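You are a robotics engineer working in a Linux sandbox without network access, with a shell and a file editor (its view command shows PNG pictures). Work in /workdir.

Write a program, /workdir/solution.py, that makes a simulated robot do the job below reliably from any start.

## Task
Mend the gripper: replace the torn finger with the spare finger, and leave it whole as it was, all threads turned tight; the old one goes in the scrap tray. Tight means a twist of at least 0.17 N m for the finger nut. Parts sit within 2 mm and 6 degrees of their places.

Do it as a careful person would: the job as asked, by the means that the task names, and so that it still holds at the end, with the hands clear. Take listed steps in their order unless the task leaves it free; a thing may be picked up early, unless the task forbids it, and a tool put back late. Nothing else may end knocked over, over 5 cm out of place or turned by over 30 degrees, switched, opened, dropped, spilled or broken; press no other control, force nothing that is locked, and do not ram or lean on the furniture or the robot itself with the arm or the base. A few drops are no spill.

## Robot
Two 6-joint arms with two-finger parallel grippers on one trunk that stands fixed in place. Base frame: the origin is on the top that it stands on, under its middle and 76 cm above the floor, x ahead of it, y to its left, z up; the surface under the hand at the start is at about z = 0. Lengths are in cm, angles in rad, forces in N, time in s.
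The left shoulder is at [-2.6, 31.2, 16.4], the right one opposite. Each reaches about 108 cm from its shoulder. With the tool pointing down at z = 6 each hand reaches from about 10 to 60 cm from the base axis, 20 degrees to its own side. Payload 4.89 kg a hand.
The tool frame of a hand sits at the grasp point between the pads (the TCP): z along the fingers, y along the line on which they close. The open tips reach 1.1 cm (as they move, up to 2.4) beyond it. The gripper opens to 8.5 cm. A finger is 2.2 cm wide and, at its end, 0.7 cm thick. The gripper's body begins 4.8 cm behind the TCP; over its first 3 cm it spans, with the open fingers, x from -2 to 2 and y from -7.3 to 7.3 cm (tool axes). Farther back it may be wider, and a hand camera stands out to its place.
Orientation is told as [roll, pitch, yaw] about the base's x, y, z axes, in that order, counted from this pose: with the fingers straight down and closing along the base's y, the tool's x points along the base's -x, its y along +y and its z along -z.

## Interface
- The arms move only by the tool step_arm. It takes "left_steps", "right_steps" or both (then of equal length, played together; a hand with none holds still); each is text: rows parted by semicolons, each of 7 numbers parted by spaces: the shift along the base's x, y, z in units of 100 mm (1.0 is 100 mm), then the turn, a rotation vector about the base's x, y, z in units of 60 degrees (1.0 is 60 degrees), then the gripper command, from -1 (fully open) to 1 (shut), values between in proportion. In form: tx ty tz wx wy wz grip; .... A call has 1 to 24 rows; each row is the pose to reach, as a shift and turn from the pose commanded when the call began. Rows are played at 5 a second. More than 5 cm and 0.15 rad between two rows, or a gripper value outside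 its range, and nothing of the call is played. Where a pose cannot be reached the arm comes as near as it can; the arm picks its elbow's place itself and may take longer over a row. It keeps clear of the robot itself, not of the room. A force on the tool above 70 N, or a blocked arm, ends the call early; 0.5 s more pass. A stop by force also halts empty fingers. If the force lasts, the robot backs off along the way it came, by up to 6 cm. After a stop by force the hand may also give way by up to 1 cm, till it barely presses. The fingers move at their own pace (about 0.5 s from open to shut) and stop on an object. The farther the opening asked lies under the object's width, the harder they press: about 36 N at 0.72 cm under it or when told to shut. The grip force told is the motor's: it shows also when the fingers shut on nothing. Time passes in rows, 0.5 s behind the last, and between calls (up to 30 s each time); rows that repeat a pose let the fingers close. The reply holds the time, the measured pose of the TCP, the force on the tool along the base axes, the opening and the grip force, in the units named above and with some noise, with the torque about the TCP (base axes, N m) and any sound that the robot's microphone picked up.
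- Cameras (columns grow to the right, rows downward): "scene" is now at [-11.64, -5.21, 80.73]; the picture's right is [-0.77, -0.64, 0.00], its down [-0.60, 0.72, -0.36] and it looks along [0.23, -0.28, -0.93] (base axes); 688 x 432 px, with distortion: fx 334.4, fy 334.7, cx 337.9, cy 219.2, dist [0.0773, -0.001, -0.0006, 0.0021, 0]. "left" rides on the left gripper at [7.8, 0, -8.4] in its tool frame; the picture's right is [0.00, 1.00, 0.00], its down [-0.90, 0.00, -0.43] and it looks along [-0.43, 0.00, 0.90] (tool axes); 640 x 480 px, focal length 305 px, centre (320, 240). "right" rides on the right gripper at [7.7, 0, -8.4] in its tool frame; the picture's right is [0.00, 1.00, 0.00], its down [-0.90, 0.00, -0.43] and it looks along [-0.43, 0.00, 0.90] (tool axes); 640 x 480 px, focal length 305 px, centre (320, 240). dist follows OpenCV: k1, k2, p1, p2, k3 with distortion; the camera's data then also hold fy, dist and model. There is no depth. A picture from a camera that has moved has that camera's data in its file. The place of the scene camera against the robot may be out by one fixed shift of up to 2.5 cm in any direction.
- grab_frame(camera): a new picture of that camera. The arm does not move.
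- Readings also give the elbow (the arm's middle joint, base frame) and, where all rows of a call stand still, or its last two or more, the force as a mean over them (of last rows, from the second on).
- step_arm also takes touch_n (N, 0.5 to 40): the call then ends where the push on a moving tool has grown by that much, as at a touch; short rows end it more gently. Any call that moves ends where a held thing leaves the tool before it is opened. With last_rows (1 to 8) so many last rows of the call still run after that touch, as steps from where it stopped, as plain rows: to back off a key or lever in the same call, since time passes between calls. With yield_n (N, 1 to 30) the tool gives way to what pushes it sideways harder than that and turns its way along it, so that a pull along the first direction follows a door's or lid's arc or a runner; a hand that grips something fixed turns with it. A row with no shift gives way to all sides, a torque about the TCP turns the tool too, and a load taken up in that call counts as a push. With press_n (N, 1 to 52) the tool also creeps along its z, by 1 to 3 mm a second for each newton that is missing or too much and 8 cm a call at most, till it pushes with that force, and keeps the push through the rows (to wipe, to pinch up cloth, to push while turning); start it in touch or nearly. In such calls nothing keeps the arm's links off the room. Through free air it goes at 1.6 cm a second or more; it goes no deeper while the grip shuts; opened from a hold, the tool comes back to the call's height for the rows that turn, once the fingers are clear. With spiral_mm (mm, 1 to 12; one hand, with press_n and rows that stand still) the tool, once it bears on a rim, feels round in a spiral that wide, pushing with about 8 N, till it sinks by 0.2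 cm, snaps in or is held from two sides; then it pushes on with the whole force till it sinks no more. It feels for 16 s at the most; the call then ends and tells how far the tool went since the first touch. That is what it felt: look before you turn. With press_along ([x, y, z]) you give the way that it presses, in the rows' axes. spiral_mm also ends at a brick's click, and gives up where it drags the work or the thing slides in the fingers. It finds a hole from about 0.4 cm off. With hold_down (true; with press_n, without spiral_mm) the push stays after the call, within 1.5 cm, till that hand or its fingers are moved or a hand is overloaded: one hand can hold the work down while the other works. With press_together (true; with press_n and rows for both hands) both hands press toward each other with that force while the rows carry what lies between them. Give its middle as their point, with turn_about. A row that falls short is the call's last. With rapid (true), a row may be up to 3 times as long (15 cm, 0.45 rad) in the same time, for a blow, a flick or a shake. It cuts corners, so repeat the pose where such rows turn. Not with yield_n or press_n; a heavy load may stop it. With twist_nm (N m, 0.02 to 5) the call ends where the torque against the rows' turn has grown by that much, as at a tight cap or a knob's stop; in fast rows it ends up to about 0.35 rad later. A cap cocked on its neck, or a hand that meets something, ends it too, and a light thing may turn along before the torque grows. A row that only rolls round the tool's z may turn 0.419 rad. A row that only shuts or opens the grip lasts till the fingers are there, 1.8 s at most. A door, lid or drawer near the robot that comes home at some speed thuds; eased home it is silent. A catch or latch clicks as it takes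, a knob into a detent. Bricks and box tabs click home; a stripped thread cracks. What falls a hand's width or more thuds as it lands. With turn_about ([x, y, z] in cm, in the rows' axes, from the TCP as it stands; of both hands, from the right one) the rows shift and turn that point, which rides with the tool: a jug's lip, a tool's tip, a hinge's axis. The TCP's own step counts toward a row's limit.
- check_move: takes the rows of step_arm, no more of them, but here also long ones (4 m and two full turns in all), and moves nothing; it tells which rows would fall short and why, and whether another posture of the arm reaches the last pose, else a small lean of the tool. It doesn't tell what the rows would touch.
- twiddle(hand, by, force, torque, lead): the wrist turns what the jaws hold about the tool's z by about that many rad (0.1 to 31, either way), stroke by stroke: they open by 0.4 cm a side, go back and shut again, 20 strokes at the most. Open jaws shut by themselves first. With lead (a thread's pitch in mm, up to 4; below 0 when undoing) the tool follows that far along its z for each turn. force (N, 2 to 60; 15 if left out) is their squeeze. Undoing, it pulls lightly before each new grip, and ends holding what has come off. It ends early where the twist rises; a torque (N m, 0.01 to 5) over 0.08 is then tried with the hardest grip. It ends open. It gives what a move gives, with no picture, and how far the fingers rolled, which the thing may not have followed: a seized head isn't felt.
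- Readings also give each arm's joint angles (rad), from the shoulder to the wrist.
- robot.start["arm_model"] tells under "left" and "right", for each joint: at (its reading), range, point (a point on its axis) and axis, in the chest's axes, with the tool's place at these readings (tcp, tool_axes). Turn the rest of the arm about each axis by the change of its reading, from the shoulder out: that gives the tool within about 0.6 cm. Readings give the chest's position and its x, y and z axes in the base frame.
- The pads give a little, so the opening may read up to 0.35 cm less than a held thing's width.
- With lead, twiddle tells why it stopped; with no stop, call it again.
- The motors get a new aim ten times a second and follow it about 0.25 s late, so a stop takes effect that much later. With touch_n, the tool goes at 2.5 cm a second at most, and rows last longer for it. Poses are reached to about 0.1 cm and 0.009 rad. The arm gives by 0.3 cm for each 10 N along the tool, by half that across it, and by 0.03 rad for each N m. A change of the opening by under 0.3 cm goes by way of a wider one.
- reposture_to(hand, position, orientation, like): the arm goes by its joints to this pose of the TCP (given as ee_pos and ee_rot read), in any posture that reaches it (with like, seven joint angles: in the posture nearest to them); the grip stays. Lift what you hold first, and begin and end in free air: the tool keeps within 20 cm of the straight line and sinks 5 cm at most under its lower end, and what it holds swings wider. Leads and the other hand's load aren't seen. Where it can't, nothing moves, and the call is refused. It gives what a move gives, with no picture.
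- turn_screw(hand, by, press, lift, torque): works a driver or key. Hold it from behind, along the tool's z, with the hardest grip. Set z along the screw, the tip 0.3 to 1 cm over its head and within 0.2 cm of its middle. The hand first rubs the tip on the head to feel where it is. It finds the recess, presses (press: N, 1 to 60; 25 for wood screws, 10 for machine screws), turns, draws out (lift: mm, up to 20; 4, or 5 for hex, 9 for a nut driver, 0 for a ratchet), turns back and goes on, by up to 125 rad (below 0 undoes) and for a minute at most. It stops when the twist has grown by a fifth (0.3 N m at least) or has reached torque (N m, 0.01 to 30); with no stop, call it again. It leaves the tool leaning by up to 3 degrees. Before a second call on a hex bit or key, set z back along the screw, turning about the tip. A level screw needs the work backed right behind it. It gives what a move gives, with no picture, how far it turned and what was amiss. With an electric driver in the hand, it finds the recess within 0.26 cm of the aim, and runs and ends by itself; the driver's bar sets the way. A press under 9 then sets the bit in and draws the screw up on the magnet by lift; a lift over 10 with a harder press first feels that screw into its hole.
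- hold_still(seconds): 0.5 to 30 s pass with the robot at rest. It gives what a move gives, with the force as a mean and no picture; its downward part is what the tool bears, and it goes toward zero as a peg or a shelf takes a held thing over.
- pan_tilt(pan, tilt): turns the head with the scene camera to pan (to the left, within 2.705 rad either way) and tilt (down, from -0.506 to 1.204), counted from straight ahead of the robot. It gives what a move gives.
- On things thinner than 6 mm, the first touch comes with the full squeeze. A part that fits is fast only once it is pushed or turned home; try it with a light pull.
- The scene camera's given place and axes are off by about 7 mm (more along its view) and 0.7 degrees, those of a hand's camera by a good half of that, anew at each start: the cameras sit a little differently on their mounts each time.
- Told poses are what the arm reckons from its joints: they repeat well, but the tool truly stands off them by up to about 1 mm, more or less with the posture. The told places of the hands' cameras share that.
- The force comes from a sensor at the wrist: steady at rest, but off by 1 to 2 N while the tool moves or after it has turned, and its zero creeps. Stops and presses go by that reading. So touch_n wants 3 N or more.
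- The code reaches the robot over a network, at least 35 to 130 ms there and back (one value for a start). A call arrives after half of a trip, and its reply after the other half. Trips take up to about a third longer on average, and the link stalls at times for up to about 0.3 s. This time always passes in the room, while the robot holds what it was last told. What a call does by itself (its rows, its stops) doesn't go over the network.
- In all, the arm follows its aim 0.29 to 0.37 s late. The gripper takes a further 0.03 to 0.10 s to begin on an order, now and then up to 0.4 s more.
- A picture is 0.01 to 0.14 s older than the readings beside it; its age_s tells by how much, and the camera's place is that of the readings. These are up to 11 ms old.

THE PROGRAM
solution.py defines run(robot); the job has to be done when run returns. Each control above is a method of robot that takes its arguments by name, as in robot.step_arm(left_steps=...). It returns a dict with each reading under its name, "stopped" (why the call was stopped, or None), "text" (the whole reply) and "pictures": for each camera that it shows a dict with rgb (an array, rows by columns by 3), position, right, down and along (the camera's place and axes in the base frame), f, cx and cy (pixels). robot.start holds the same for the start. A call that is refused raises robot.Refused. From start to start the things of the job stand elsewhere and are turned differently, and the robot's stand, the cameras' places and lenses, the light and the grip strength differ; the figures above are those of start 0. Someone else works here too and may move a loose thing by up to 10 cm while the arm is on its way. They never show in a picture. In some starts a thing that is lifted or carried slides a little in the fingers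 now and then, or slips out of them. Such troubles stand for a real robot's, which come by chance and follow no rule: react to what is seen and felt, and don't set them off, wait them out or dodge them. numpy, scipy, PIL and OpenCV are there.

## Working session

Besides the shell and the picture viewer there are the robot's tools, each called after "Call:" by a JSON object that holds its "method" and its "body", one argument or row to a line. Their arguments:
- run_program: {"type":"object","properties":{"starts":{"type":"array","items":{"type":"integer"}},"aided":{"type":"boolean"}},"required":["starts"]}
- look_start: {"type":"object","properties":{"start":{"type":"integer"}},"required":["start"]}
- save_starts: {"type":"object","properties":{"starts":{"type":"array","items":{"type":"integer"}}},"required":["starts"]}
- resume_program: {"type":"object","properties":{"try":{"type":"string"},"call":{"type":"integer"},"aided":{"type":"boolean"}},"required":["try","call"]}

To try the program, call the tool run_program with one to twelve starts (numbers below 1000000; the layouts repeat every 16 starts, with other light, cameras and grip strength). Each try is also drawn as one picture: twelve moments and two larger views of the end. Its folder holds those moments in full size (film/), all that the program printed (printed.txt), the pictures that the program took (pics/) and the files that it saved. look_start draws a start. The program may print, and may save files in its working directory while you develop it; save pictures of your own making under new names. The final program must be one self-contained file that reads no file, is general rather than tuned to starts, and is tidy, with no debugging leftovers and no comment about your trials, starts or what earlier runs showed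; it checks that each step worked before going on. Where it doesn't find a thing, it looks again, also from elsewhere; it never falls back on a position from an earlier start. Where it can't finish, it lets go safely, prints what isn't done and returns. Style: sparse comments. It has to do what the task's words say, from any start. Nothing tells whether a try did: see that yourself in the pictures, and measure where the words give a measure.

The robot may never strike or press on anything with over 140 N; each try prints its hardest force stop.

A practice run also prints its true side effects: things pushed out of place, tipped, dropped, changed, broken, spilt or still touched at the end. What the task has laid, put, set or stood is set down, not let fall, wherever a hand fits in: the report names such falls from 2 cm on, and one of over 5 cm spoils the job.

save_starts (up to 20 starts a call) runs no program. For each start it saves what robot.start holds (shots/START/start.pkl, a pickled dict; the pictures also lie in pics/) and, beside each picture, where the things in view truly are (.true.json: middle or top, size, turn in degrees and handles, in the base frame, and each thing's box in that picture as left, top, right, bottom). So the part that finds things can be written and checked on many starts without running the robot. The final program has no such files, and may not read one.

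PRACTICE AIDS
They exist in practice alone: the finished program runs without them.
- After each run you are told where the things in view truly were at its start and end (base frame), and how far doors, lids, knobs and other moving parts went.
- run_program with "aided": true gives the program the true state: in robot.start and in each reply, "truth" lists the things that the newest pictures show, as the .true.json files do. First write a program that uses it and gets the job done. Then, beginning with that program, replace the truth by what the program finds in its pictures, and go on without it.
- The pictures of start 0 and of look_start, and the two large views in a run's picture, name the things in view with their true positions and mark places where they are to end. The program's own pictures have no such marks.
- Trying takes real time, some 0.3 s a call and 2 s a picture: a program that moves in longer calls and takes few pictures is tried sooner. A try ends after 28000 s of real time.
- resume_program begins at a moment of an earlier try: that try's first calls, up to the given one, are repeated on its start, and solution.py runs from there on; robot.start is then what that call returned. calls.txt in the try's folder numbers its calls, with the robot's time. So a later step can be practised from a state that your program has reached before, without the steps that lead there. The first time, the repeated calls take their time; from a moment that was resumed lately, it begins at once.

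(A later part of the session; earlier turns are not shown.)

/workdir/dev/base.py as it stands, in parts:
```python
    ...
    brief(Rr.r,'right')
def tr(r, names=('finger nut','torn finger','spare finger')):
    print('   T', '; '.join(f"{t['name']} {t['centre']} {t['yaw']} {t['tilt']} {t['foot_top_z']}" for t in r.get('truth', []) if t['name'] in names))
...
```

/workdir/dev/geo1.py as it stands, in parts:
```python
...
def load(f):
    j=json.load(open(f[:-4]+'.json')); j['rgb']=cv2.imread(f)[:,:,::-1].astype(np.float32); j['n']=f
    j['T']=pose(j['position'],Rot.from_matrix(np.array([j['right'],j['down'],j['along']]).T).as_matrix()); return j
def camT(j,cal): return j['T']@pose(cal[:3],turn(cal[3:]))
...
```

```bash
cd /workdir
cat > dev/p1_vision.py <<'EOF'
"""Replace the torn finger of a bench-mounted gripper with the spare one.

Lengths are in cm. Poses are 4x4 matrices in the base frame unless named otherwise.
"""
from functools import cached_property, lru_cache
from itertools import combinations, product

import cv2
import numpy as np
from scipy.ndimage import map_coordinates
from scipy.spatial.transform import Rotation

EX, EY, EZ = np.eye(3)
TOOL_DOWN = np.diag([-1.0, 1.0, -1.0])
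METAL, HOLE, ORANGE, BLUE, RED = range(5)


class Failure(Exception):
    pass


class Blocked(Failure):
    pass


class Slipped(Failure):
    pass


# ---------------------------------------------------------------- geometry

def unit(v):
    v = np.asarray(v, float)
    return v / (np.linalg.norm(v, axis=-1, keepdims=True) + 1e-12)


def turn(w):
    return Rotation.from_rotvec(w).as_matrix()


def rotvec(R):
    return Rotation.from_matrix(R).as_rotvec()


def swing(a, b):
    """Shortest rotation that takes the direction a to b."""
    axis = np.cross(a, b)
    return turn(unit(axis) * np.arctan2(np.linalg.norm(axis), a @ b))


def pose(p=(0, 0, 0), R=np.eye(3)):
    T = np.eye(4)
    T[:3, :3], T[:3, 3] = R, p
    return T


def inv(T):
    return pose(-T[:3, :3].T @ T[:3, 3], T[:3, :3].T)


def apply(T, X):
    return np.asarray(X, float) @ T[:3, :3].T + T[:3, 3]


def shifted(T, d):
    return pose(T[:3, 3] + d, T[:3, :3])


def turned(T, R, about):
    return pose(about + R @ (T[:3, 3] - about), R @ T[:3, :3])


def lean(T):
    """Angle between the z axis of a pose and straight up."""
    return np.arccos(np.clip(T[2, 2], -1, 1))


def ramp(x, low, high):
    return np.clip((x - low) / (high - low), 0, 1)


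class Boxes:
    def __init__(self, *corners):
        c = np.array(corners, float).reshape(-1, 2, 3)
        self.lo, self.hi = c.min(1), c.max(1)

    def hide(self, eye, X, grow=0.0):
        d = (X - eye)[:, None]
        d = np.where(np.abs(d) < 1e-9, 1e-9, d)
        a, b = (self.lo - grow - eye) / d, (self.hi + grow - eye) / d
        near, far = np.minimum(a, b).max(2), np.maximum(a, b).min(2)
        return ((near < far) & (near < 1) & (far > 0)).any(1)

    def distance(self, X):
        q = np.maximum(self.lo - X[:, None], X[:, None] - self.hi)
        return (np.linalg.norm(np.maximum(q, 0), axis=2) + np.minimum(q.max(2), 0)).min(1)

    @cached_property
    def skin(self):
        points = []
        for lo, hi in zip(self.lo, self.hi):
            step = 0.7 if (hi - lo).max() < 5 else 1.4
            axes = [np.linspace(a, b, int((b - a) / step) + 2) for a, b in zip(lo, hi)]
            X = np.array(list(product(*axes)))
            points.append(X[((X == lo) | (X == hi)).any(1)])
        return np.vstack(points)


class Pegs:
    """Upright cylinders on the z axis, each given as radius, bottom, top."""

    def __init__(self, *pegs):
        self.r, self.z0, self.z1 = np.array(pegs, float).T

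    def hide(self, eye, X, grow=0.0):
        d = X - eye
        a, b = (d[:, :2] ** 2).sum(1)[:, None] + 1e-12, (d[:, :2] @ eye[:2])[:, None]
        root = np.sqrt(np.maximum(b * b - a * (eye[:2] @ eye[:2] - (self.r + grow) ** 2), 0))
        dz = np.where(np.abs(d[:, 2:]) < 1e-9, 1e-9, d[:, 2:])
        u, v = (self.z0 - grow - eye[2]) / dz, (self.z1 + grow - eye[2]) / dz
        near = np.maximum((-b - root) / a, np.minimum(u, v))
        far = np.minimum((-b + root) / a, np.maximum(u, v))
        return ((near < far) & (near < 1) & (far > 0)).any(1)

    def distance(self, X):
        q = np.stack([np.hypot(X[:, :1], X[:, 1:2]) - self.r,
                      np.maximum(self.z0 - X[:, 2:], X[:, 2:] - self.z1)], 2)
        return (np.linalg.norm(np.maximum(q, 0), axis=2) + np.minimum(q.max(2), 0)).min(1)

    @cached_property
    def skin(self):
        return np.array([(r * np.cos(a), r * np.sin(a), z) for r, z0, z1 in zip(self.r, self.z0, self.z1)
                         for z in (z0, z1) for a in np.arange(24) * np.pi / 12])


# ---------------------------------------------------------------- shapes
# An edge sample is a row: point, the normals of the two faces that meet there, their two colours.
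# A face sample is a row: point, normal, colour.

def edge_line(a, b, n1, n2, colours, count):
    s = (np.arange(count)[:, None] + 1) / (count + 1)
    return np.hstack([np.array(a) * (1 - s) + np.array(b) * s, np.tile(np.r_[n1, n2, colours], (count, 1))])


def edge_ring(x, radius, z, up, colour, count):
    a = np.arange(count) * 2 * np.pi / count
    out = np.c_[np.cos(a), np.sin(a), 0 * a]
    return np.hstack([radius * out + [x, 0, z], np.tile(up * EZ, (count, 1)),
                      -out if colour == HOLE else out, np.full((count, 2), colour)])


def face_grid(xs, ys, zs, normal, colour):
    return np.array([np.r_[p, normal, colour] for p in product(xs, ys, zs)])


def tool_tip(gap):
    return np.sqrt(5.75 ** 2 - (gap / 2 - 0.57) ** 2) - 3.3


@lru_cache(None)
def jaws(gap):
    """The robot's own fingers in the tool frame."""
    h, tip = gap / 2, tool_tip(gap)
    boxes = []
    for s in (1, -1):
        boxes += [((-1.1, s * h, tip - 3.75), (1.1, s * (h + 0.75), tip)),
                  ((-0.9, s * (h + 0.7), tip - 3.75), (0.9, s * (h + 1.5), tip - 1.0))]
        for k in range(4):
            z0, z1 = np.interp([k, k + 1], [0, 4], [tip - 3.7, -7.8])
            inner = np.interp(k + 1, [1, 4], [h + 0.1, 0.7])
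            outer = np.interp(k + 1, [0, 1.6, 4], [h + 2.0, h + 3.4, 7.0])
            boxes.append(((-1.9, s * inner, z0), (1.9, s * outer, z1)))
    return Boxes(*boxes, ((-2, -4, -7.8), (2, 4, -4.8)))


WRIST = Boxes(((-3.8, -4.2, -26), (3.8, 4.2, -7.8)), ((3.8, -2.6, -12.5), (10.2, 2.6, -7.2)))


class Shape:
    solid = None
    up_ways = (EZ,)
    yaws = 48

    @cached_property
    def middle(self):
        return (self.solid.skin.min(0) + self.solid.skin.max(0)) / 2

    def resting(self, up, yaw, xy):
        """Pose on the bench with its own direction `up` upward and its middle over xy."""
        R = turn(yaw * EZ) @ (swing(up, EZ) if up[2] > -0.999 else TOOL_DOWN)
        return pose(np.r_[xy - (R @ self.middle)[:2], -(self.solid.skin @ R[2]).min()], R)

    def edges(self, eye):
        return self.fixed_edges


class Finger(Shape):
    """Origin under the stud hole, x toward the toe of the foot, z up the blade."""
    TOE, PIN, BACK, HEEL, FRONT = 0.91, -2.3, -3.7, -4.7, -5.03
    HALF, FOOT, PAD, TOP = 0.9, 0.8, 2.0, 4.85
    colour = ORANGE
    solid = Boxes(((TOE, -HALF, 0), (HEEL, HALF, FOOT)), ((BACK, -HALF, 0), (HEEL, HALF, TOP)),
                  ((BACK, -HALF, PAD), (FRONT, HALF, TOP)))
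    up_ways = (EZ, EY, -EY, unit((1, 0, 0.16)), unit((-4.05, 0, -4.6)))
    # Grips: point, closing axis, width.
    grips = (((-4.3, 0, 3.8), EY, 1.8), ((-4.36, 0, 3.7), EX, 1.33), ((-2.6, 0, 0.4), EY, 1.8),
             ((-1.4, 0, 0.4), EZ, 0.8))

    def __init__(self, name, worn):
        self.name, self.worn = name, worn
        toe, back, heel, front = self.TOE, self.BACK, self.HEEL, self.FRONT
        w, foot, pad, top = self.HALF, self.FOOT, self.PAD, self.TOP
        metal, cap, rubber = (METAL, METAL), (ORANGE, METAL), (ORANGE, ORANGE)
        E = [edge_line((toe, -w, foot), (toe, w, foot), EZ, EX, metal, 9),
             edge_line((toe, -w, 0), (toe, w, 0), -EZ, EX, metal, 4),
             edge_line((heel, -w, 0), (heel, w, 0), -EZ, -EX, metal, 4),
             edge_line((back, -w, top), (back, w, top), EZ, EX, cap, 9),
             edge_line((front, -w, top), (front, w, top), EZ, -EX, rubber, 9),
             edge_line((front, -w, pad), (front, w, pad), -EX, -EZ, rubber, 6)]
        F = [face_grid((-4.7, -4.35, -4), (-0.5, 0, 0.5), [top], EZ, ORANGE),
             face_grid([front], (-0.5, 0, 0.5), (2.5, 3.4, 4.3), -EX, ORANGE)]
        for s in (1, -1):
            y, side = s * w, s * EY
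            E += [edge_line((toe, y, foot), (back, y, foot), EZ, side, metal, 12),
                  edge_line((toe, y, 0), (heel, y, 0), -EZ, side, metal, 12),
                  edge_line((back, y, foot), (back, y, top), EX, side, metal, 9),
                  edge_line((heel, y, 0), (heel, y, pad), -EX, side, metal, 4),
                  edge_line((toe, y, 0), (toe, y, foot), EX, side, metal, 2),
                  edge_line((back, y, top), (front, y, top), EZ, side, cap, 5),
                  edge_line((front, y, pad), (front, y, top), -EX, side, rubber, 8)]
            F.append(face_grid([(front + heel) / 2], [y], (2.5, 3.1, 3.7, 4.3), side, ORANGE))
        for x, r in ((0, 0.33), (self.PIN, 0.27)):
            E += [edge_ring(x, r, foot, 1, HOLE, 12), edge_ring(x, r, 0, -1, HOLE, 12)]
        self.fixed_edges, self.faces = np.vstack(E), np.vstack(F)


class Nut(Shape):
    """Origin in the middle of the shank's end, z toward the knurled head."""
    HEAD, SHANK, NECK, TOP = 1.145, 0.69, 2.2, 3.2
    name, colour, worn, yaws = "nut", BLUE, False, 24
    solid = Pegs((HEAD, NECK, TOP), (SHANK, 0, NECK))
    up_ways = (EZ, unit((1, 0, 0.205)), -EZ)
    fixed_edges = np.vstack([edge_ring(0, HEAD, TOP, 1, BLUE, 48), edge_ring(0, HEAD, NECK, -1, BLUE, 32),
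                             edge_ring(0, SHANK, 0.05, -1, BLUE, 32)])
    faces = np.vstack([face_grid((-0.6, 0, 0.6), (-0.6, 0, 0.6), [TOP], EZ, BLUE)]
                      + [face_grid([r * n[0]], [r * n[1]], [z], n, BLUE) for n in (EX, EY, -EX, -EY)
                         for r, z in ((HEAD, 2.7), (SHANK, 0.5), (SHANK, 1.4))]
                      + [face_grid((-0.9, 0.9), [0], [NECK], -EZ, BLUE), face_grid([0], (-0.9, 0.9), [NECK], -EZ, BLUE)])

    def edges(self, eye):
        E = [self.fixed_edges]
        for (r, z0, z1), s in product(((self.HEAD, self.NECK, self.TOP), (self.SHANK, 0, self.NECK)), (1, -1)):
            a = np.arctan2(eye[1], eye[0]) + s * np.arccos(r / max(np.hypot(eye[0], eye[1]), r))
            out, fore = np.array([np.cos(a), np.sin(a), 0]), s * np.array([np.sin(a), -np.cos(a), 0])
            E.append(edge_line(r * out + z0 * EZ, r * out + z1 * EZ, unit(out + fore), unit(out - fore), (BLUE, BLUE), 5))
        return np.vstack(E)


class Tray(Shape):
    name, colour, worn, FLOOR = "scrap tray", RED, False, 0.4
    solid = Boxes(((-6, -5, 0), (6, 5, FLOOR)), ((5.5, -5, 0), (6, 5, 2.8)), ((-5.5, -5, 0), (-6, 5, 2.8)),
                  ((-6, 4.5, 0), (6, 5, 2.8)), ((-6, -4.5, 0), (6, -5, 2.8)))
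    fixed_edges = np.vstack([edge_line(c - along, c + along, up * EZ, unit(c * (1, 1, 0)), (RED, RED), 14)
                             for s, (up, z, less) in product((1, -1), ((1, 2.8, 0), (-1, 0, 0.4)))
                             for c, along in ((np.array([s * (6 - less), 0, z]), 4.3 * EY),
                                              (np.array([0, s * (5 - less), z]), 5.3 * EX))])
    faces = face_grid((-4, -2, 0, 2, 4), (-3, -1, 1, 3), [FLOOR], EZ, RED)


NUT, TRAY = Nut(), Tray()
SPARE, TORN = Finger("spare finger", False), Finger("torn finger", True)
STUD = 0.8      # how far the stud stands above a finger's foot
ENGAGE = 0.6    # how far the nut travels on its thread


def gripper_body(half_span, seat):
    """The gripper under repair without its fingers: origin on the bench under its middle, x along its stroke."""
    return Boxes(((-6.1, -4.1, 0), (6.1, 4.1, 0.7)), ((-half_span - 1, -2.4, 0), (half_span + 1, 2.4, seat - 0.8)),
                 ((-half_span - 1, -1.2, 0), (half_span + 1, 1.2, seat - 0.02)))


# ---------------------------------------------------------------- vision

class View:
    """A picture with the told pose of its camera and what stands in the way."""

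    def __init__(self, picture, screens=()):
        self.rgb = np.asarray(picture["rgb"], np.float32)[..., :3]
        axes = np.array([picture["right"], picture["down"], picture["along"]], float).T
        self.told = pose(picture["position"], Rotation.from_matrix(axes).as_matrix())
        self.f = np.array([picture["f"], picture.get("fy", picture["f"])], float)
        self.centre = np.array([picture["cx"], picture["cy"]], float)
        self.k1 = picture["dist"][0] if "dist" in picture else 0.0
        self.screens = list(screens)
        self.offset = np.eye(4)

    @property
    def camera(self):
        return self.told @ self.offset

    def project(self, X):
        c = apply(inv(self.camera), X)
        xy = c[..., :2] / np.maximum(c[..., 2:], 0.1)
        return self.centre + self.f * xy * (1 + self.k1 * (xy ** 2).sum(-1, keepdims=True))

    def on_plane(self, uv, z):
        xy = (np.asarray(uv) - self.centre) / self.f
        ray = self.camera[:3, :3] @ np.r_[xy / (1 + self.k1 * (xy @ xy)), 1]
        return self.camera[:3, 3] + ray * (z - self.camera[2, 3]) / min(ray[2], -0.05)

    def shows(self, X):
        uv = self.project(X)
        seen = ((uv > 5) & (uv < np.array(self.rgb.shape[1::-1]) - 6)).all(1)
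        for solid, T in self.screens:
            seen &= ~solid.hide(apply(inv(T), self.camera[:3, 3]), apply(inv(T), X), -0.03)
        return seen

    @cached_property
    def maps(self):
        """Log brightness, and per colour how surely a pixel has it."""
        r, g, b = np.moveaxis(cv2.GaussianBlur(self.rgb, (0, 0), 0.8), 2, 0)
        warm, hue = (r - b) / (r + 20), (g - b) / np.maximum(r - b, 1)
        return {METAL: np.log((r + g + b) / 3 + 12),
                ORANGE: ramp(warm, 0.38, 0.5) * ramp(hue, 0.1, 0.2) * ramp(hue, 0.75, 0.62),
                BLUE: ramp((b - np.maximum(r, g)) / (b + 20), 0.18, 0.27),
                RED: ramp((r - np.maximum(g, b)) / (r + 20), 0.26, 0.38) * ramp(hue, 0.27, 0.17)}

    def read(self, colour, uv):
        image = self.maps[colour]
        ij = np.clip(np.rint(uv).astype(int), 0, np.array(image.shape[::-1]) - 1)
        return image[ij[..., 1], ij[..., 0]]

    def blobs(self, mask, z, small, large):
        """Centres of the patches in a mask whose area at height z lies between two bounds."""
        _, _, stats, centres = cv2.connectedComponentsWithStats(mask.astype(np.uint8))
        found = []
        for stat, uv in zip(stats[1:], centres[1:]):
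            if stat[4] >= 8:
                depth = apply(inv(self.camera), self.on_plane(uv, z))[2]
                if small < stat[4] * (depth / self.f[0]) ** 2 < large:
                    found.append(uv)
        return found


class Outline:
    """The edges of a shape that a view should show, with the colour on their inner side."""

    def __init__(self, view, shape, T):
        eye = apply(inv(T), view.camera[:3, 3])
        E = shape.edges(eye)
        sight = unit(eye - E[:, :3])
        f1, f2 = (E[:, 3:6] * sight).sum(1), (E[:, 6:9] * sight).sum(1)
        up1, up2 = E[:, 3:6] @ T[2, :3], E[:, 6:9] @ T[2, :3]
        both, hole = np.minimum(f1, f2) > 0.03, E[:, 9] == HOLE
        first = np.where(both, (E[:, 9] != E[:, 10]) | (up1 > up2), f1 > f2) | hole
        colour = np.where(first, E[:, 9], E[:, 10]).astype(int)
        keep = np.where(first, f1, f2) > np.where(hole, 0.5, 0.06)
        keep &= ~(both & (E[:, 9] == E[:, 10]) & (colour >= ORANGE))
        keep &= ~shape.solid.hide(eye, E[:, :3], -0.04)
        if shape.colour != ORANGE:
            keep &= ~shape.solid.hide(eye, E[:, :3] - 20 * sight, -0.04)
        keep[keep] = view.shows(apply(T, E[keep, :3]))
        E, first = E[keep], first[keep, None]
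        self.points, self.colour = E[:, :3], colour[keep]
        # Steel shines only where it faces up.
        self.bright = (self.colour == METAL) & (np.where(first[:, 0], up1[keep], up2[keep]) > 0.6)
        self.uv = view.project(apply(T, self.points))
        along = unit(view.project(apply(T, self.points + 0.01 * np.cross(E[:, 3:6], E[:, 6:9]))) - self.uv)
        face, other = np.where(first, E[:, 3:6], E[:, 6:9]), np.where(first, E[:, 6:9], E[:, 3:6])
        away = view.project(apply(T, self.points + 0.01 * (other - face * (face * other).sum(1, keepdims=True)))) - self.uv
        self.normal = along[:, ::-1] * (1, -1)
        self.normal *= np.where((self.normal * away).sum(1, keepdims=True) < 0, -1, 1)

    def match(self, view, reach):
        """Offsets in pixels to the nearest strong edges, and which of them were found."""
        s = np.arange(-reach - 1.5, reach + 1.6, 0.5)
        n = self.normal[:, None, None]
        Q = self.uv[:, None, None] + s[:, None, None] * n + np.array([[-1], [0], [1]]) * n[..., ::-1] * (1, -1)
        C = np.stack([map_coordinates(view.rgb[..., c], [Q[..., 1], Q[..., 0]], order=1, mode="nearest").mean(2)
                      for c in range(3)], 2)
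        drop, s = C[:, :-4] - C[:, 4:], s[2:-2]
        raw, weight = np.abs(drop.mean(2)), np.tile(np.exp(-0.5 * (s / reach) ** 2), (len(drop), 1))
        for colour, mix in ((ORANGE, (1, 0, -1)), (BLUE, (-1, 0, 1)), (RED, (1, -1, 0))):
            rows = self.colour == colour
            if rows.any():
                raw[rows] = drop[rows] @ mix
                weight[rows] *= 0.1 + view.read(colour, Q[rows, :-4, 1]) * (1 - 0.8 * view.read(colour, Q[rows, 4:, 1] + n[rows, 0]))
        peak = (raw[:, 1:-1] >= raw[:, :-2]) & (raw[:, 1:-1] >= raw[:, 2:])
        i, rows = np.argmax((raw * weight)[:, 1:-1] * peak, 1) + 1, np.arange(len(raw))
        a, b, c = raw[rows, i - 1], raw[rows, i], raw[rows, i + 1]
        return s[i] + 0.25 * (a - c) / (a - 2 * b + c - 1e-6), peak[rows, i - 1] & (b > 8)


def likeness(view, shape, T, shifts=np.zeros((1, 3))):
    """How well the picture agrees with the shape at T, from 0 to 1, for each of some small shifts."""
    line = Outline(view, shape, T)
    eye, F = apply(inv(T), view.camera[:3, 3]), shape.faces
    F = F[((F[:, 3:6] * unit(eye - F[:, :3])).sum(1) > 0.3) & ~shape.solid.hide(eye, F[:, :3], -0.04)]
    F = F[view.shows(apply(T, F[:, :3]))]
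    uv = view.project(apply(T, line.points) + shifts[:, None])
    inner, outer = uv - 1.8 * line.normal, uv + 1.8 * line.normal

    def contrast(colour, rows):
        return view.read(colour, inner[:, rows]) - view.read(colour, outer[:, rows])

    def mean(values, least):
        return values.sum(1) / max(values.shape[1], least)

    fill = mean(view.read(shape.colour, view.project(apply(T, F[:, :3]) + shifts[:, None])), 4)
    rim = mean(contrast(shape.colour, line.colour == shape.colour), 12 if shape.colour == ORANGE else 24)
    if shape.colour != ORANGE:
        return 0.3 * fill + 0.7 * rim
    steel = mean(np.clip(contrast(METAL, line.bright) / 0.35, -1, 1), 24)
    return 0.1 * fill + 0.15 * rim + 0.75 * steel if shape.worn else 0.25 * fill + 0.25 * rim + 0.5 * steel


def fit(views, things, reaches=(6, 3, 2, 1.5), calibrate=False):
    """Least-squares fit of outlines to edges. Each thing is (shape, pose, spread of 3 shifts and 3 turns).

    With calibrate the camera's offset from its told pose is fitted too.
    Returns the poses and the share of edges that agree.
    """
    poses = [T for _, T, _ in things]
    spread = np.concatenate([s for _, _, s in things] + [[0.5] * 3 + [0.01] * 3 if calibrate else [1e-6] * 6])
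    gone = np.zeros(len(spread))
    gone[-6:] = np.r_[views[0].offset[:3, 3], rotvec(views[0].offset[:3, :3])] * calibrate
    share = 0.0
    for reach in reaches:
        pairs, counted = [], 0
        for view, (k, (shape, _, _)) in product(views, enumerate(things)):
            line = Outline(view, shape, poses[k])
            if len(line.points):
                off, found = line.match(view, reach)
                sure = (line.colour != METAL) | line.bright
                counted += sure.sum()
                pairs.append((view, k, line.points[found], line.normal[found],
                              (line.uv + off[:, None] * line.normal)[found], sure[found]))
        if not counted:
            return poses, 0.0
        for scale in (max(reach / 2, 0.6), max(reach / 4, 0.5), max(reach / 6, 0.5)):
            A, rhs, agree = np.diag(spread ** -2.0), -gone / spread ** 2, 0
            for view, k, points, n, target, sure in pairs:
                X = apply(poses[k], points)
                c = apply(inv(view.camera), X)
                miss = ((target - view.project(X)) * n).sum(1)
                grad = np.c_[n, -(n * c[:, :2]).sum(1) / c[:, 2]] * view.f[0] / c[:, 2:]
                world = grad @ view.camera[:3, :3].T
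                J = np.zeros((len(X), len(spread)))
                J[:, 6 * k:6 * k + 6] = np.c_[world, np.cross(X - apply(poses[k], things[k][0].middle), world)]
                J[:, -6:] = -np.c_[grad, np.cross(c, grad)]
                w = np.where(sure, 1, 0.4) / (1 + (miss / scale) ** 2) / (2 * scale) ** 2
                A, rhs = A + J.T @ (J * w[:, None]), rhs + J.T @ (w * miss)
                agree += (sure & (np.abs(miss) < 1)).sum()
            step = np.linalg.solve(A, rhs)
            gone, share = gone + step, agree / counted
            for k, (shape, _, _) in enumerate(things):
                d = step[6 * k:6 * k + 6]
                poses[k] = shifted(turned(poses[k], turn(d[3:]), apply(poses[k], shape.middle)), d[:3])
            if calibrate:
                offset = views[0].offset @ pose(step[-6:-3], turn(step[-3:]))
                for view in views:
                    view.offset = offset
    return poses, share


FLAT = (2, 2, 0.1, 0.005, 0.005, 0.4)
FREE = (1, 1, 1, 0.3, 0.3, 0.3)


def spot_on_bench(view, shape, up_ways):
    """Poses on the bench at which the picture seems to show a shape, best first, each with its likeness."""
    large = {ORANGE: 12, BLUE: 14, RED: 260}[shape.colour]
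    seeds = [(uv, True) for uv in view.blobs(view.maps[shape.colour] > 0.5, 2.5, large / 60, large)]
    if shape.colour == ORANGE:
        light = view.maps[METAL]
        ground = cv2.medianBlur(np.uint8(light * 40), 71) / 40
        seeds += [(uv, False) for uv in view.blobs((light > ground + 0.3) & (view.maps[ORANGE] < 0.5), 1, 1.5, 22)]
    span, count = (2.4, 9) if shape is TRAY else (0.6, 5)
    grid = np.array([(x, y, 0) for x, y in product(np.linspace(-span, span, count), repeat=2)])
    found = []
    for (uv, coloured), up in product(seeds, up_ways):
        if not view.shows(view.on_plane(uv, 2.5)[None])[0]:
            continue
        anchor = np.array([-4.6, 0, 4.2] if coloured else [-1.9, 0, 0.9]) if shape.colour == ORANGE else shape.middle
        round_ = shape is NUT and abs(up[2]) > 0.99
        best = (-1, None)
        for yaw in np.arange(1 if round_ else shape.yaws) * 2 * np.pi / shape.yaws:
            T = shape.resting(up, yaw, np.zeros(2))
            at = apply(T, anchor)
            T = shifted(T, view.on_plane(uv, at[2]) - at)
            scores = likeness(view, shape, T, grid)
            if scores.max() > best[0]:
                best = scores.max(), shifted(T, grid[scores.argmax()])
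        if best[0] > 0.3:
            (T,), share = fit([view], [(shape, best[1], FLAT)])
            found.append((0.6 * likeness(view, shape, T)[0] + 0.4 * share, T))
    return sorted(found, key=lambda item: -item[0])


def spot_nut_pair(view):
    """Two upright nuts at one height, as they stand on the gripper; each one's size tells its distance."""
    nuts = []
    mask = (view.maps[BLUE] > 0.5).astype(np.uint8)
    count, labels = cv2.connectedComponents(mask)
    inside = cv2.distanceTransform(mask, cv2.DIST_L2, 5)
    for k in range(1, count):
        depth_map = np.where(labels == k, inside, 0)
        radius = depth_map.max()
        if 5 < radius < 40:
            uv = np.array(np.unravel_index(depth_map.argmax(), mask.shape)[::-1])
            head = apply(view.camera, np.r_[(uv - view.centre) / view.f, 1] * view.f[0] * NUT.HEAD / radius)
            (T,), share = fit([view], [(NUT, pose(head - 2.8 * EZ), (5, 5, 5, 0.002, 0.002, 0.002))], (6, 4, 3, 2, 1.5))
            if share > 0.6 and likeness(view, NUT, T)[0] > 0.6:
                nuts.append(T)
    for a, b in combinations(nuts, 2):
        d = a[:3, 3] - b[:3, 3]
        if abs(d[2]) < 2.5 and 9 < np.hypot(d[0], d[1]) < 16 and a[2, 3] > 3:
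            return [a, b]
    return None


def spot_in_hand(view, shape, tool, guess):
    """Pose in the tool frame of a held part, which can only slide and pivot between the pads."""
    grid = np.array([(x, 0, z) for x, z in product(np.arange(-0.9, 1, 0.15), np.arange(-0.6, 1.6, 0.2))])
    told, screens = view.told, view.screens
    view.told, view.screens = inv(tool) @ told, [(screens[0][0], np.eye(4))]

    def refine(H):
        (H,), share = fit([view], [(shape, H, (0.5, 0.03, 0.5, 0.004, 0.2, 0.004))], (4, 3, 2, 1.5, 1.5))
        return share + 0.3 * colour_score(H).max(), H, share

    def colour_score(H, shifts=np.zeros((1, 3))):
        return likeness(view, shape, H, shifts)

    tries = [refine(guess)]
    if tries[0][2] < 0.8:
        starts = []
        for pitch in np.radians(np.arange(-40, 41, 4)):
            H = turned(guess, turn(pitch * EY), 0.7 * EZ)
            scores = colour_score(H, grid)
            starts.append((scores.max(), shifted(H, grid[scores.argmax()])))
        tries += [refine(H) for _, H in sorted(starts, key=lambda item: -item[0])[:5]]
    view.told, view.screens = told, screens
    return max(tries, key=lambda item: item[0])[1:]
EOF
cat > dev/off.py <<'EOF'
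import sys,json,time; sys.path.insert(0,'/workdir/dev')
from p1_vision import *
np.set_printoptions(precision=3,suppress=True,linewidth=170)
MOUNT=pose([7.68,0,-8.45],np.array([[0,1,0],[-.9023,0,-.431],[-.431,0,.9023]]).T)
MOUNT[:3,:3]=Rotation.from_matrix(MOUNT[:3,:3]).as_matrix()
def load(f,gap=8.5,off=None):
    j=json.load(open(f[:-4]+'.json')); j['rgb']=cv2.imread(f)[:,:,::-1]
    v=View(j); v.tool=v.told@inv(MOUNT); v.screens=[(jaws(gap),v.tool)]
    if off is not None: v.offset=off
    return v
def draw(v,things,boxes=(),crop=True,size=400):
    lines=[Outline(v,s,T) for s,T in things]
    if crop:
        uv=np.vstack([v.project(apply(T,s.solid.skin)) for s,T in things]); c=(uv.min(0)+uv.max(0))/2; S=max(np.ptp(uv,axis=0).max()/2+12,30); W=H=size
    else: c=np.array([320,240.]); S=320; W,H=size,size*3//4
    z=W/2/S; o=np.array([W/2,H/2])
    im=cv2.warpAffine(v.rgb[:,:,::-1].astype(np.uint8),np.array([[z,0,o[0]-z*c[0]],[0,z,o[1]-z*c[1]]]),(W,H),flags=cv2.INTER_CUBIC)
    P=lambda p:tuple(np.clip(np.round((p-c)*z+o),-9999,9999).astype(int).tolist())
    for l in lines:
        for p,n,b in zip(l.uv,l.normal,l.bright): cv2.line(im,P(p),P(p+n*3/z),(0,255,255) if b else (0,255,0),1)
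    for B,T in boxes:
        for lo,hi in zip(B.lo,B.hi):
            C=np.array(list(product(*zip(lo,hi)))); uv=v.project(apply(T,C))
            for i,k in combinations(range(8),2):
                if bin(i^k).count('1')==1: cv2.line(im,P(uv[i]),P(uv[k]),(255,0,255),1)
    return im
def sheet(tiles,cols,f='/workdir/pics/a.png'):
    tiles=list(tiles)
    while len(tiles)%cols: tiles.append(tiles[0]*0)
    cv2.imwrite(f,np.vstack([np.hstack(tiles[i:i+cols]) for i in range(0,len(tiles),cols)]))
def desc(s,T): return f"mid {apply(T,s.middle)} yaw {np.degrees(np.arctan2(T[1,0],T[0,0])):.1f} lean {np.degrees(lean(T)):.1f}"
EOF
cat > dev/t1.py <<'EOF'
from off import *
R='/workdir/runs/004_start1/pics/'
v=load(R+'016_left.png'); t=time.time(); pair=spot_nut_pair(v); print(time.time()-t,[T[:3,3] for T in pair])
V=[v]
for n,g in (('018',8.5),('021',8.5),('023',8.5),('026',8.5),('031',3.9)):
    V.append(load(R+n+'_left.png',g,V[0].offset)); t=time.time()
    pair,share=fit(V,[(NUT,T,(1,1,1,.001,.001,.001)) for T in pair],(14,8,4,2,1.5),True)
    print(n,round(time.time()-t,2),share,[T[:3,3] for T in pair],V[0].offset[:3,3],rotvec(V[0].offset[:3,:3]))
off=pose([.168,.134,.55],V[0].offset[:3,:3])
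body=(gripper_body(6.1,6.6),pose([14,-11,0],turn(EZ*np.pi/2)))
for v in V[:4]:
    v.offset=off; v.screens.append(body)
    for s in (SPARE,TRAY):
        t=time.time(); f=spot_on_bench(v,s,[EZ]); print(s.name,round(time.time()-t,2),[(round(q,2),desc(s,T)) for q,T in f[:3]])
sheet([draw(v,[(NUT,T) for T in pair],[body,v.screens[0]],False,800) for v in (V[1],V[2],V[3],V[5])],2)
tiles=[]
H0=pose([4.3,0,4.4],np.diag([1.,-1,-1]))
for n,s in (('073',TORN),('076',TORN),('078',TORN),('080',TORN),('082',TORN),('085',TORN),('090',TORN),('106',SPARE),('108',SPARE),('110',SPARE),('112',SPARE)):
    v=load(f'/workdir/runs/006_start1/pics/{n}_left.png',1.8,off); t=time.time()
    H,share=spot_in_hand(v,s,v.tool,H0); print(n,round(time.time()-t,2),round(share,2),H[:3,3],desc(s,v.tool@H)); tiles.append(draw(v,[(s,v.tool@H)]))
v=load(f'/workdir/runs/005_start1/pics/054_left.png',2.3,off); H,share=spot_in_hand(v,NUT,v.tool,pose([0,0,3.3],np.diag([1.,-1,-1]))); print(share,H[:3,3],desc(NUT,v.tool@H)); tiles.append(draw(v,[(NUT,v.tool@H)]))
sheet(tiles,4,'/workdir/pics/b.png')
EOF
cd dev; OMP_NUM_THREADS=1 python3 t1.py
```

```text
Traceback (most recent call last):
  File "/workdir/dev/t1.py", line 1, in <module>
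    from off import *
  File "/workdir/dev/off.py", line 2, in <module>
    from p1_vision import *
  File "/workdir/dev/p1_vision.py", line 237, in <module>
    class Nut(Shape):
  File "/workdir/dev/p1_vision.py", line 247, in Nut
    for r, z in ((HEAD, 2.7), (SHANK, 0.5), (SHANK, 1.4))]
                  ^^^^
NameError: name 'HEAD' is not defined
```

```bash
cd /workdir/dev; python3 - <<'EOF'
s=open('p1_vision.py').read()
a=s.index("    fixed_edges = np.vstack([edge_ring(0, HEAD"); b=s.index("    def edges(self, eye):\n        E = [self.fixed_edges]")
s=s[:a]+'''
    def __init__(self):
        self.fixed_edges = np.vstack([edge_ring(0, self.HEAD, self.TOP, 1, BLUE, 48),
                                      edge_ring(0, self.HEAD, self.NECK, -1, BLUE, 32),
                                      edge_ring(0, self.SHANK, 0.05, -1, BLUE, 32)])
        F = [face_grid((-0.6, 0, 0.6), (-0.6, 0, 0.6), [self.TOP], EZ, BLUE)]
        for n in (EX, EY, -EX, -EY):
            F += [np.r_[r * n + z * EZ, n, BLUE] for r, z in ((self.HEAD, 2.7), (self.SHANK, 0.5), (self.SHANK, 1.4))]
            F.append(np.r_[0.9 * n + self.NECK * EZ, -EZ, BLUE])
        self.faces = np.vstack(F)

'''+s[b:]
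open('p1_vision.py','w').write(s)
EOF
OMP_NUM_THREADS=1 python3 t1.py
```

```text
0.08694028854370117 [array([ 13.595, -17.239,   7.657]), array([13.574, -4.608,  6.884])]
018 0.08 0.8908296943231441 [array([ 13.622, -17.145,   7.654]), array([13.619, -4.877,  7.683])] [ 0.044 -0.102  0.174] [-0.001  0.    -0.   ]
021 0.09 0.9128919860627178 [array([ 13.974, -17.104,   7.785]), array([13.974, -4.835,  7.814])] [0.094 0.267 0.203] [-0.001 -0.    -0.   ]
023 0.11 0.9221411192214112 [array([ 13.99 , -17.094,   7.871]), array([14.084, -4.818,  7.833])] [0.259 0.245 0.118] [-0.006 -0.009  0.005]
026 0.12 0.9256900212314225 [array([ 13.987, -17.092,   7.883]), array([14.09 , -4.802,  7.84 ])] [0.259 0.233 0.092] [-0.006 -0.009  0.006]
031 0.14 0.882960413080895 [array([ 13.987, -17.095,   7.866]), array([14.084, -4.804,  7.832])] [0.255 0.236 0.102] [-0.006 -0.009  0.005]
spare finger 2.05 [(np.float64(0.89), 'mid [ 12.964 -27.468   2.477] yaw 161.2 lean 0.1'), (np.float64(0.89), 'mid [ 12.964 -27.468   2.477] yaw 161.2 lean 0.1'), (np.float64(0.46), 'mid [ 40.55  -27.874   2.425] yaw 97.6 lean 0.0')]
scrap tray 0.13 [(np.float64(0.52), 'mid [13.174  8.415  1.4  ] yaw -0.3 lean 0.0')]
spare finger 1.0 [(np.float64(0.9), 'mid [ 12.901 -27.464   2.504] yaw 161.2 lean 0.0'), (np.float64(0.9), 'mid [ 12.901 -27.464   2.504] yaw 161.2 lean 0.0'), (np.float64(0.46), 'mid [ 45.427 -21.321   2.423] yaw -168.5 lean 0.0')]
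scrap tray 0.06 [(np.float64(0.59), 'mid [12.084  6.403  1.4  ] yaw -0.1 lean 0.0')]
spare finger 0.86 [(np.float64(0.9), 'mid [ 12.733 -27.501   2.514] yaw 161.0 lean 0.1'), (np.float64(0.9), 'mid [ 12.733 -27.502   2.514] yaw 161.0 lean 0.1'), (np.float64(0.46), 'mid [ 39.677 -32.285   2.431] yaw -174.5 lean 0.0')]
scrap tray 0.0 []
spare finger 1.0 [(np.float64(0.85), 'mid [ 12.758 -27.263   2.498] yaw 161.0 lean 0.1'), (np.float64(0.85), 'mid [ 12.758 -27.263   2.498] yaw 161.0 lean 0.1'), (np.float64(0.52), 'mid [25.865 -0.548  2.401] yaw 67.7 lean 0.0')]
scrap tray 0.06 [(np.float64(0.59), 'mid [12.828  7.589  1.4  ] yaw 89.7 lean 0.0')]
073 0.12 0.54 [ 4.302 -0.038  4.539] mid [ 14.021 -14.918   8.89 ] yaw -90.3 lean 0.9
076 0.11 0.53 [ 4.502 -0.032  3.   ] mid [ 14.026 -14.635  11.986] yaw -90.4 lean 11.1
078 0.12 0.7 [ 4.358 -0.033  4.606] mid [ 13.999 -14.785  15.634] yaw -90.4 lean 3.4
080 0.12 0.62 [ 4.298 -0.029  4.942] mid [ 14.819 -14.988  13.417] yaw 179.8 lean 1.3
082 0.12 0.72 [ 4.246 -0.038  4.911] mid [ 12.055 -16.07   13.53 ] yaw -151.9 lean 1.6
085 0.11 0.64 [ 4.132 -0.036  4.967] mid [13.105  7.506 15.608] yaw 179.8 lean 6.2
090 0.12 0.42 [ 5.649 -0.002  3.894] mid [13.839  7.557 15.597] yaw -0.1 lean 20.4
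106 0.02 0.85 [ 4.367 -0.02   4.429] mid [ 12.871 -27.398   2.511] yaw 161.8 lean 3.3
108 0.02 0.85 [ 4.375 -0.028  4.433] mid [ 12.893 -27.414  14.519] yaw 161.8 lean 3.1
110 0.13 0.73 [ 4.256 -0.01   4.533] mid [ 14.075 -15.12   14.007] yaw -90.2 lean 3.3
112 0.12 0.73 [ 4.516 -0.016  3.992] mid [ 14.073 -14.955  10.753] yaw -90.4 lean 2.7
0.8545454545454545 [-0.057 -0.06   3.358] mid [ 14.042 -17.085  15.06 ] yaw -179.8 lean 1.6
```

```bash
cd /workdir/dev; sed -i 's|^off=pose.*|off=pose([.168,.134,.55],turn([-.002,-.004,-.002]))|' t1.py; OMP_NUM_THREADS=1 python3 t1.py | tail -20
```

```text
spare finger 2.32 [(np.float64(0.89), 'mid [ 12.958 -27.418   2.481] yaw 161.8 lean 0.1'), (np.float64(0.89), 'mid [ 12.958 -27.418   2.481] yaw 161.8 lean 0.1'), (np.float64(0.47), 'mid [ 40.448 -27.554   2.424] yaw 98.0 lean 0.0')]
scrap tray 0.14 [(np.float64(0.53), 'mid [12.857  8.488  1.4  ] yaw 0.0 lean 0.0')]
spare finger 1.14 [(np.float64(0.9), 'mid [ 12.895 -27.363   2.497] yaw 161.7 lean 0.0'), (np.float64(0.9), 'mid [ 12.895 -27.363   2.497] yaw 161.7 lean 0.0'), (np.float64(0.47), 'mid [ 45.127 -20.984   2.42 ] yaw -169.9 lean 0.0')]
scrap tray 0.06 [(np.float32(0.18), 'mid [12.098  5.297  1.4  ] yaw 60.0 lean 0.0')]
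spare finger 0.83 [(np.float64(0.91), 'mid [ 12.912 -27.369   2.509] yaw 161.4 lean 0.1'), (np.float64(0.91), 'mid [ 12.912 -27.37    2.509] yaw 161.4 lean 0.1'), (np.float64(0.42), 'mid [ 36.699 -30.202   2.419] yaw 95.5 lean 0.0')]
scrap tray 0.0 []
spare finger 1.02 [(np.float64(0.86), 'mid [ 12.929 -27.366   2.481] yaw 161.5 lean 0.0'), (np.float64(0.86), 'mid [ 12.929 -27.366   2.481] yaw 161.5 lean 0.0'), (np.float64(0.48), 'mid [25.741 -0.518  2.402] yaw 70.0 lean 0.0')]
scrap tray 0.07 [(np.float64(0.59), 'mid [12.761  7.421  1.4  ] yaw 90.2 lean 0.0')]
073 0.12 0.4 [ 4.073 -0.032  3.397] mid [ 14.026 -14.096   9.383] yaw -90.4 lean 15.0
076 0.13 0.63 [ 5.239 -0.004  2.189] mid [ 13.987 -15.142  12.463] yaw -90.3 lean 18.4
078 0.13 0.62 [4.4   0.011 4.609] mid [ 13.956 -14.846  15.65 ] yaw -90.4 lean 2.9
080 0.12 0.46 [ 4.343 -0.008  4.947] mid [ 14.77  -14.966  13.416] yaw 179.8 lean 1.2
082 0.13 0.54 [4.498 0.003 4.387] mid [ 12.017 -16.041  13.843] yaw -151.9 lean 4.1
085 0.12 0.62 [4.214 0.001 5.368] mid [13.482  7.539 14.829] yaw 179.7 lean 4.6
090 0.12 0.46 [ 4.969 -0.002  4.668] mid [13.779  7.558 15.614] yaw -0.2 lean 2.3
106 0.11 0.85 [4.412 0.019 4.441] mid [ 12.844 -27.345   2.497] yaw 161.9 lean 3.2
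108 0.11 0.77 [4.421 0.012 4.448] mid [ 12.872 -27.369  14.495] yaw 161.8 lean 2.8
110 0.1 0.66 [4.31  0.033 4.543] mid [ 14.028 -15.16   13.987] yaw -90.2 lean 3.0
112 0.11 0.67 [4.562 0.025 3.993] mid [ 14.026 -15.013  10.763] yaw -90.3 lean 2.4
0.8769230769230769 [-0.032  0.01   3.422] mid [ 14.034 -17.015  14.995] yaw -179.8 lean 2.2
```

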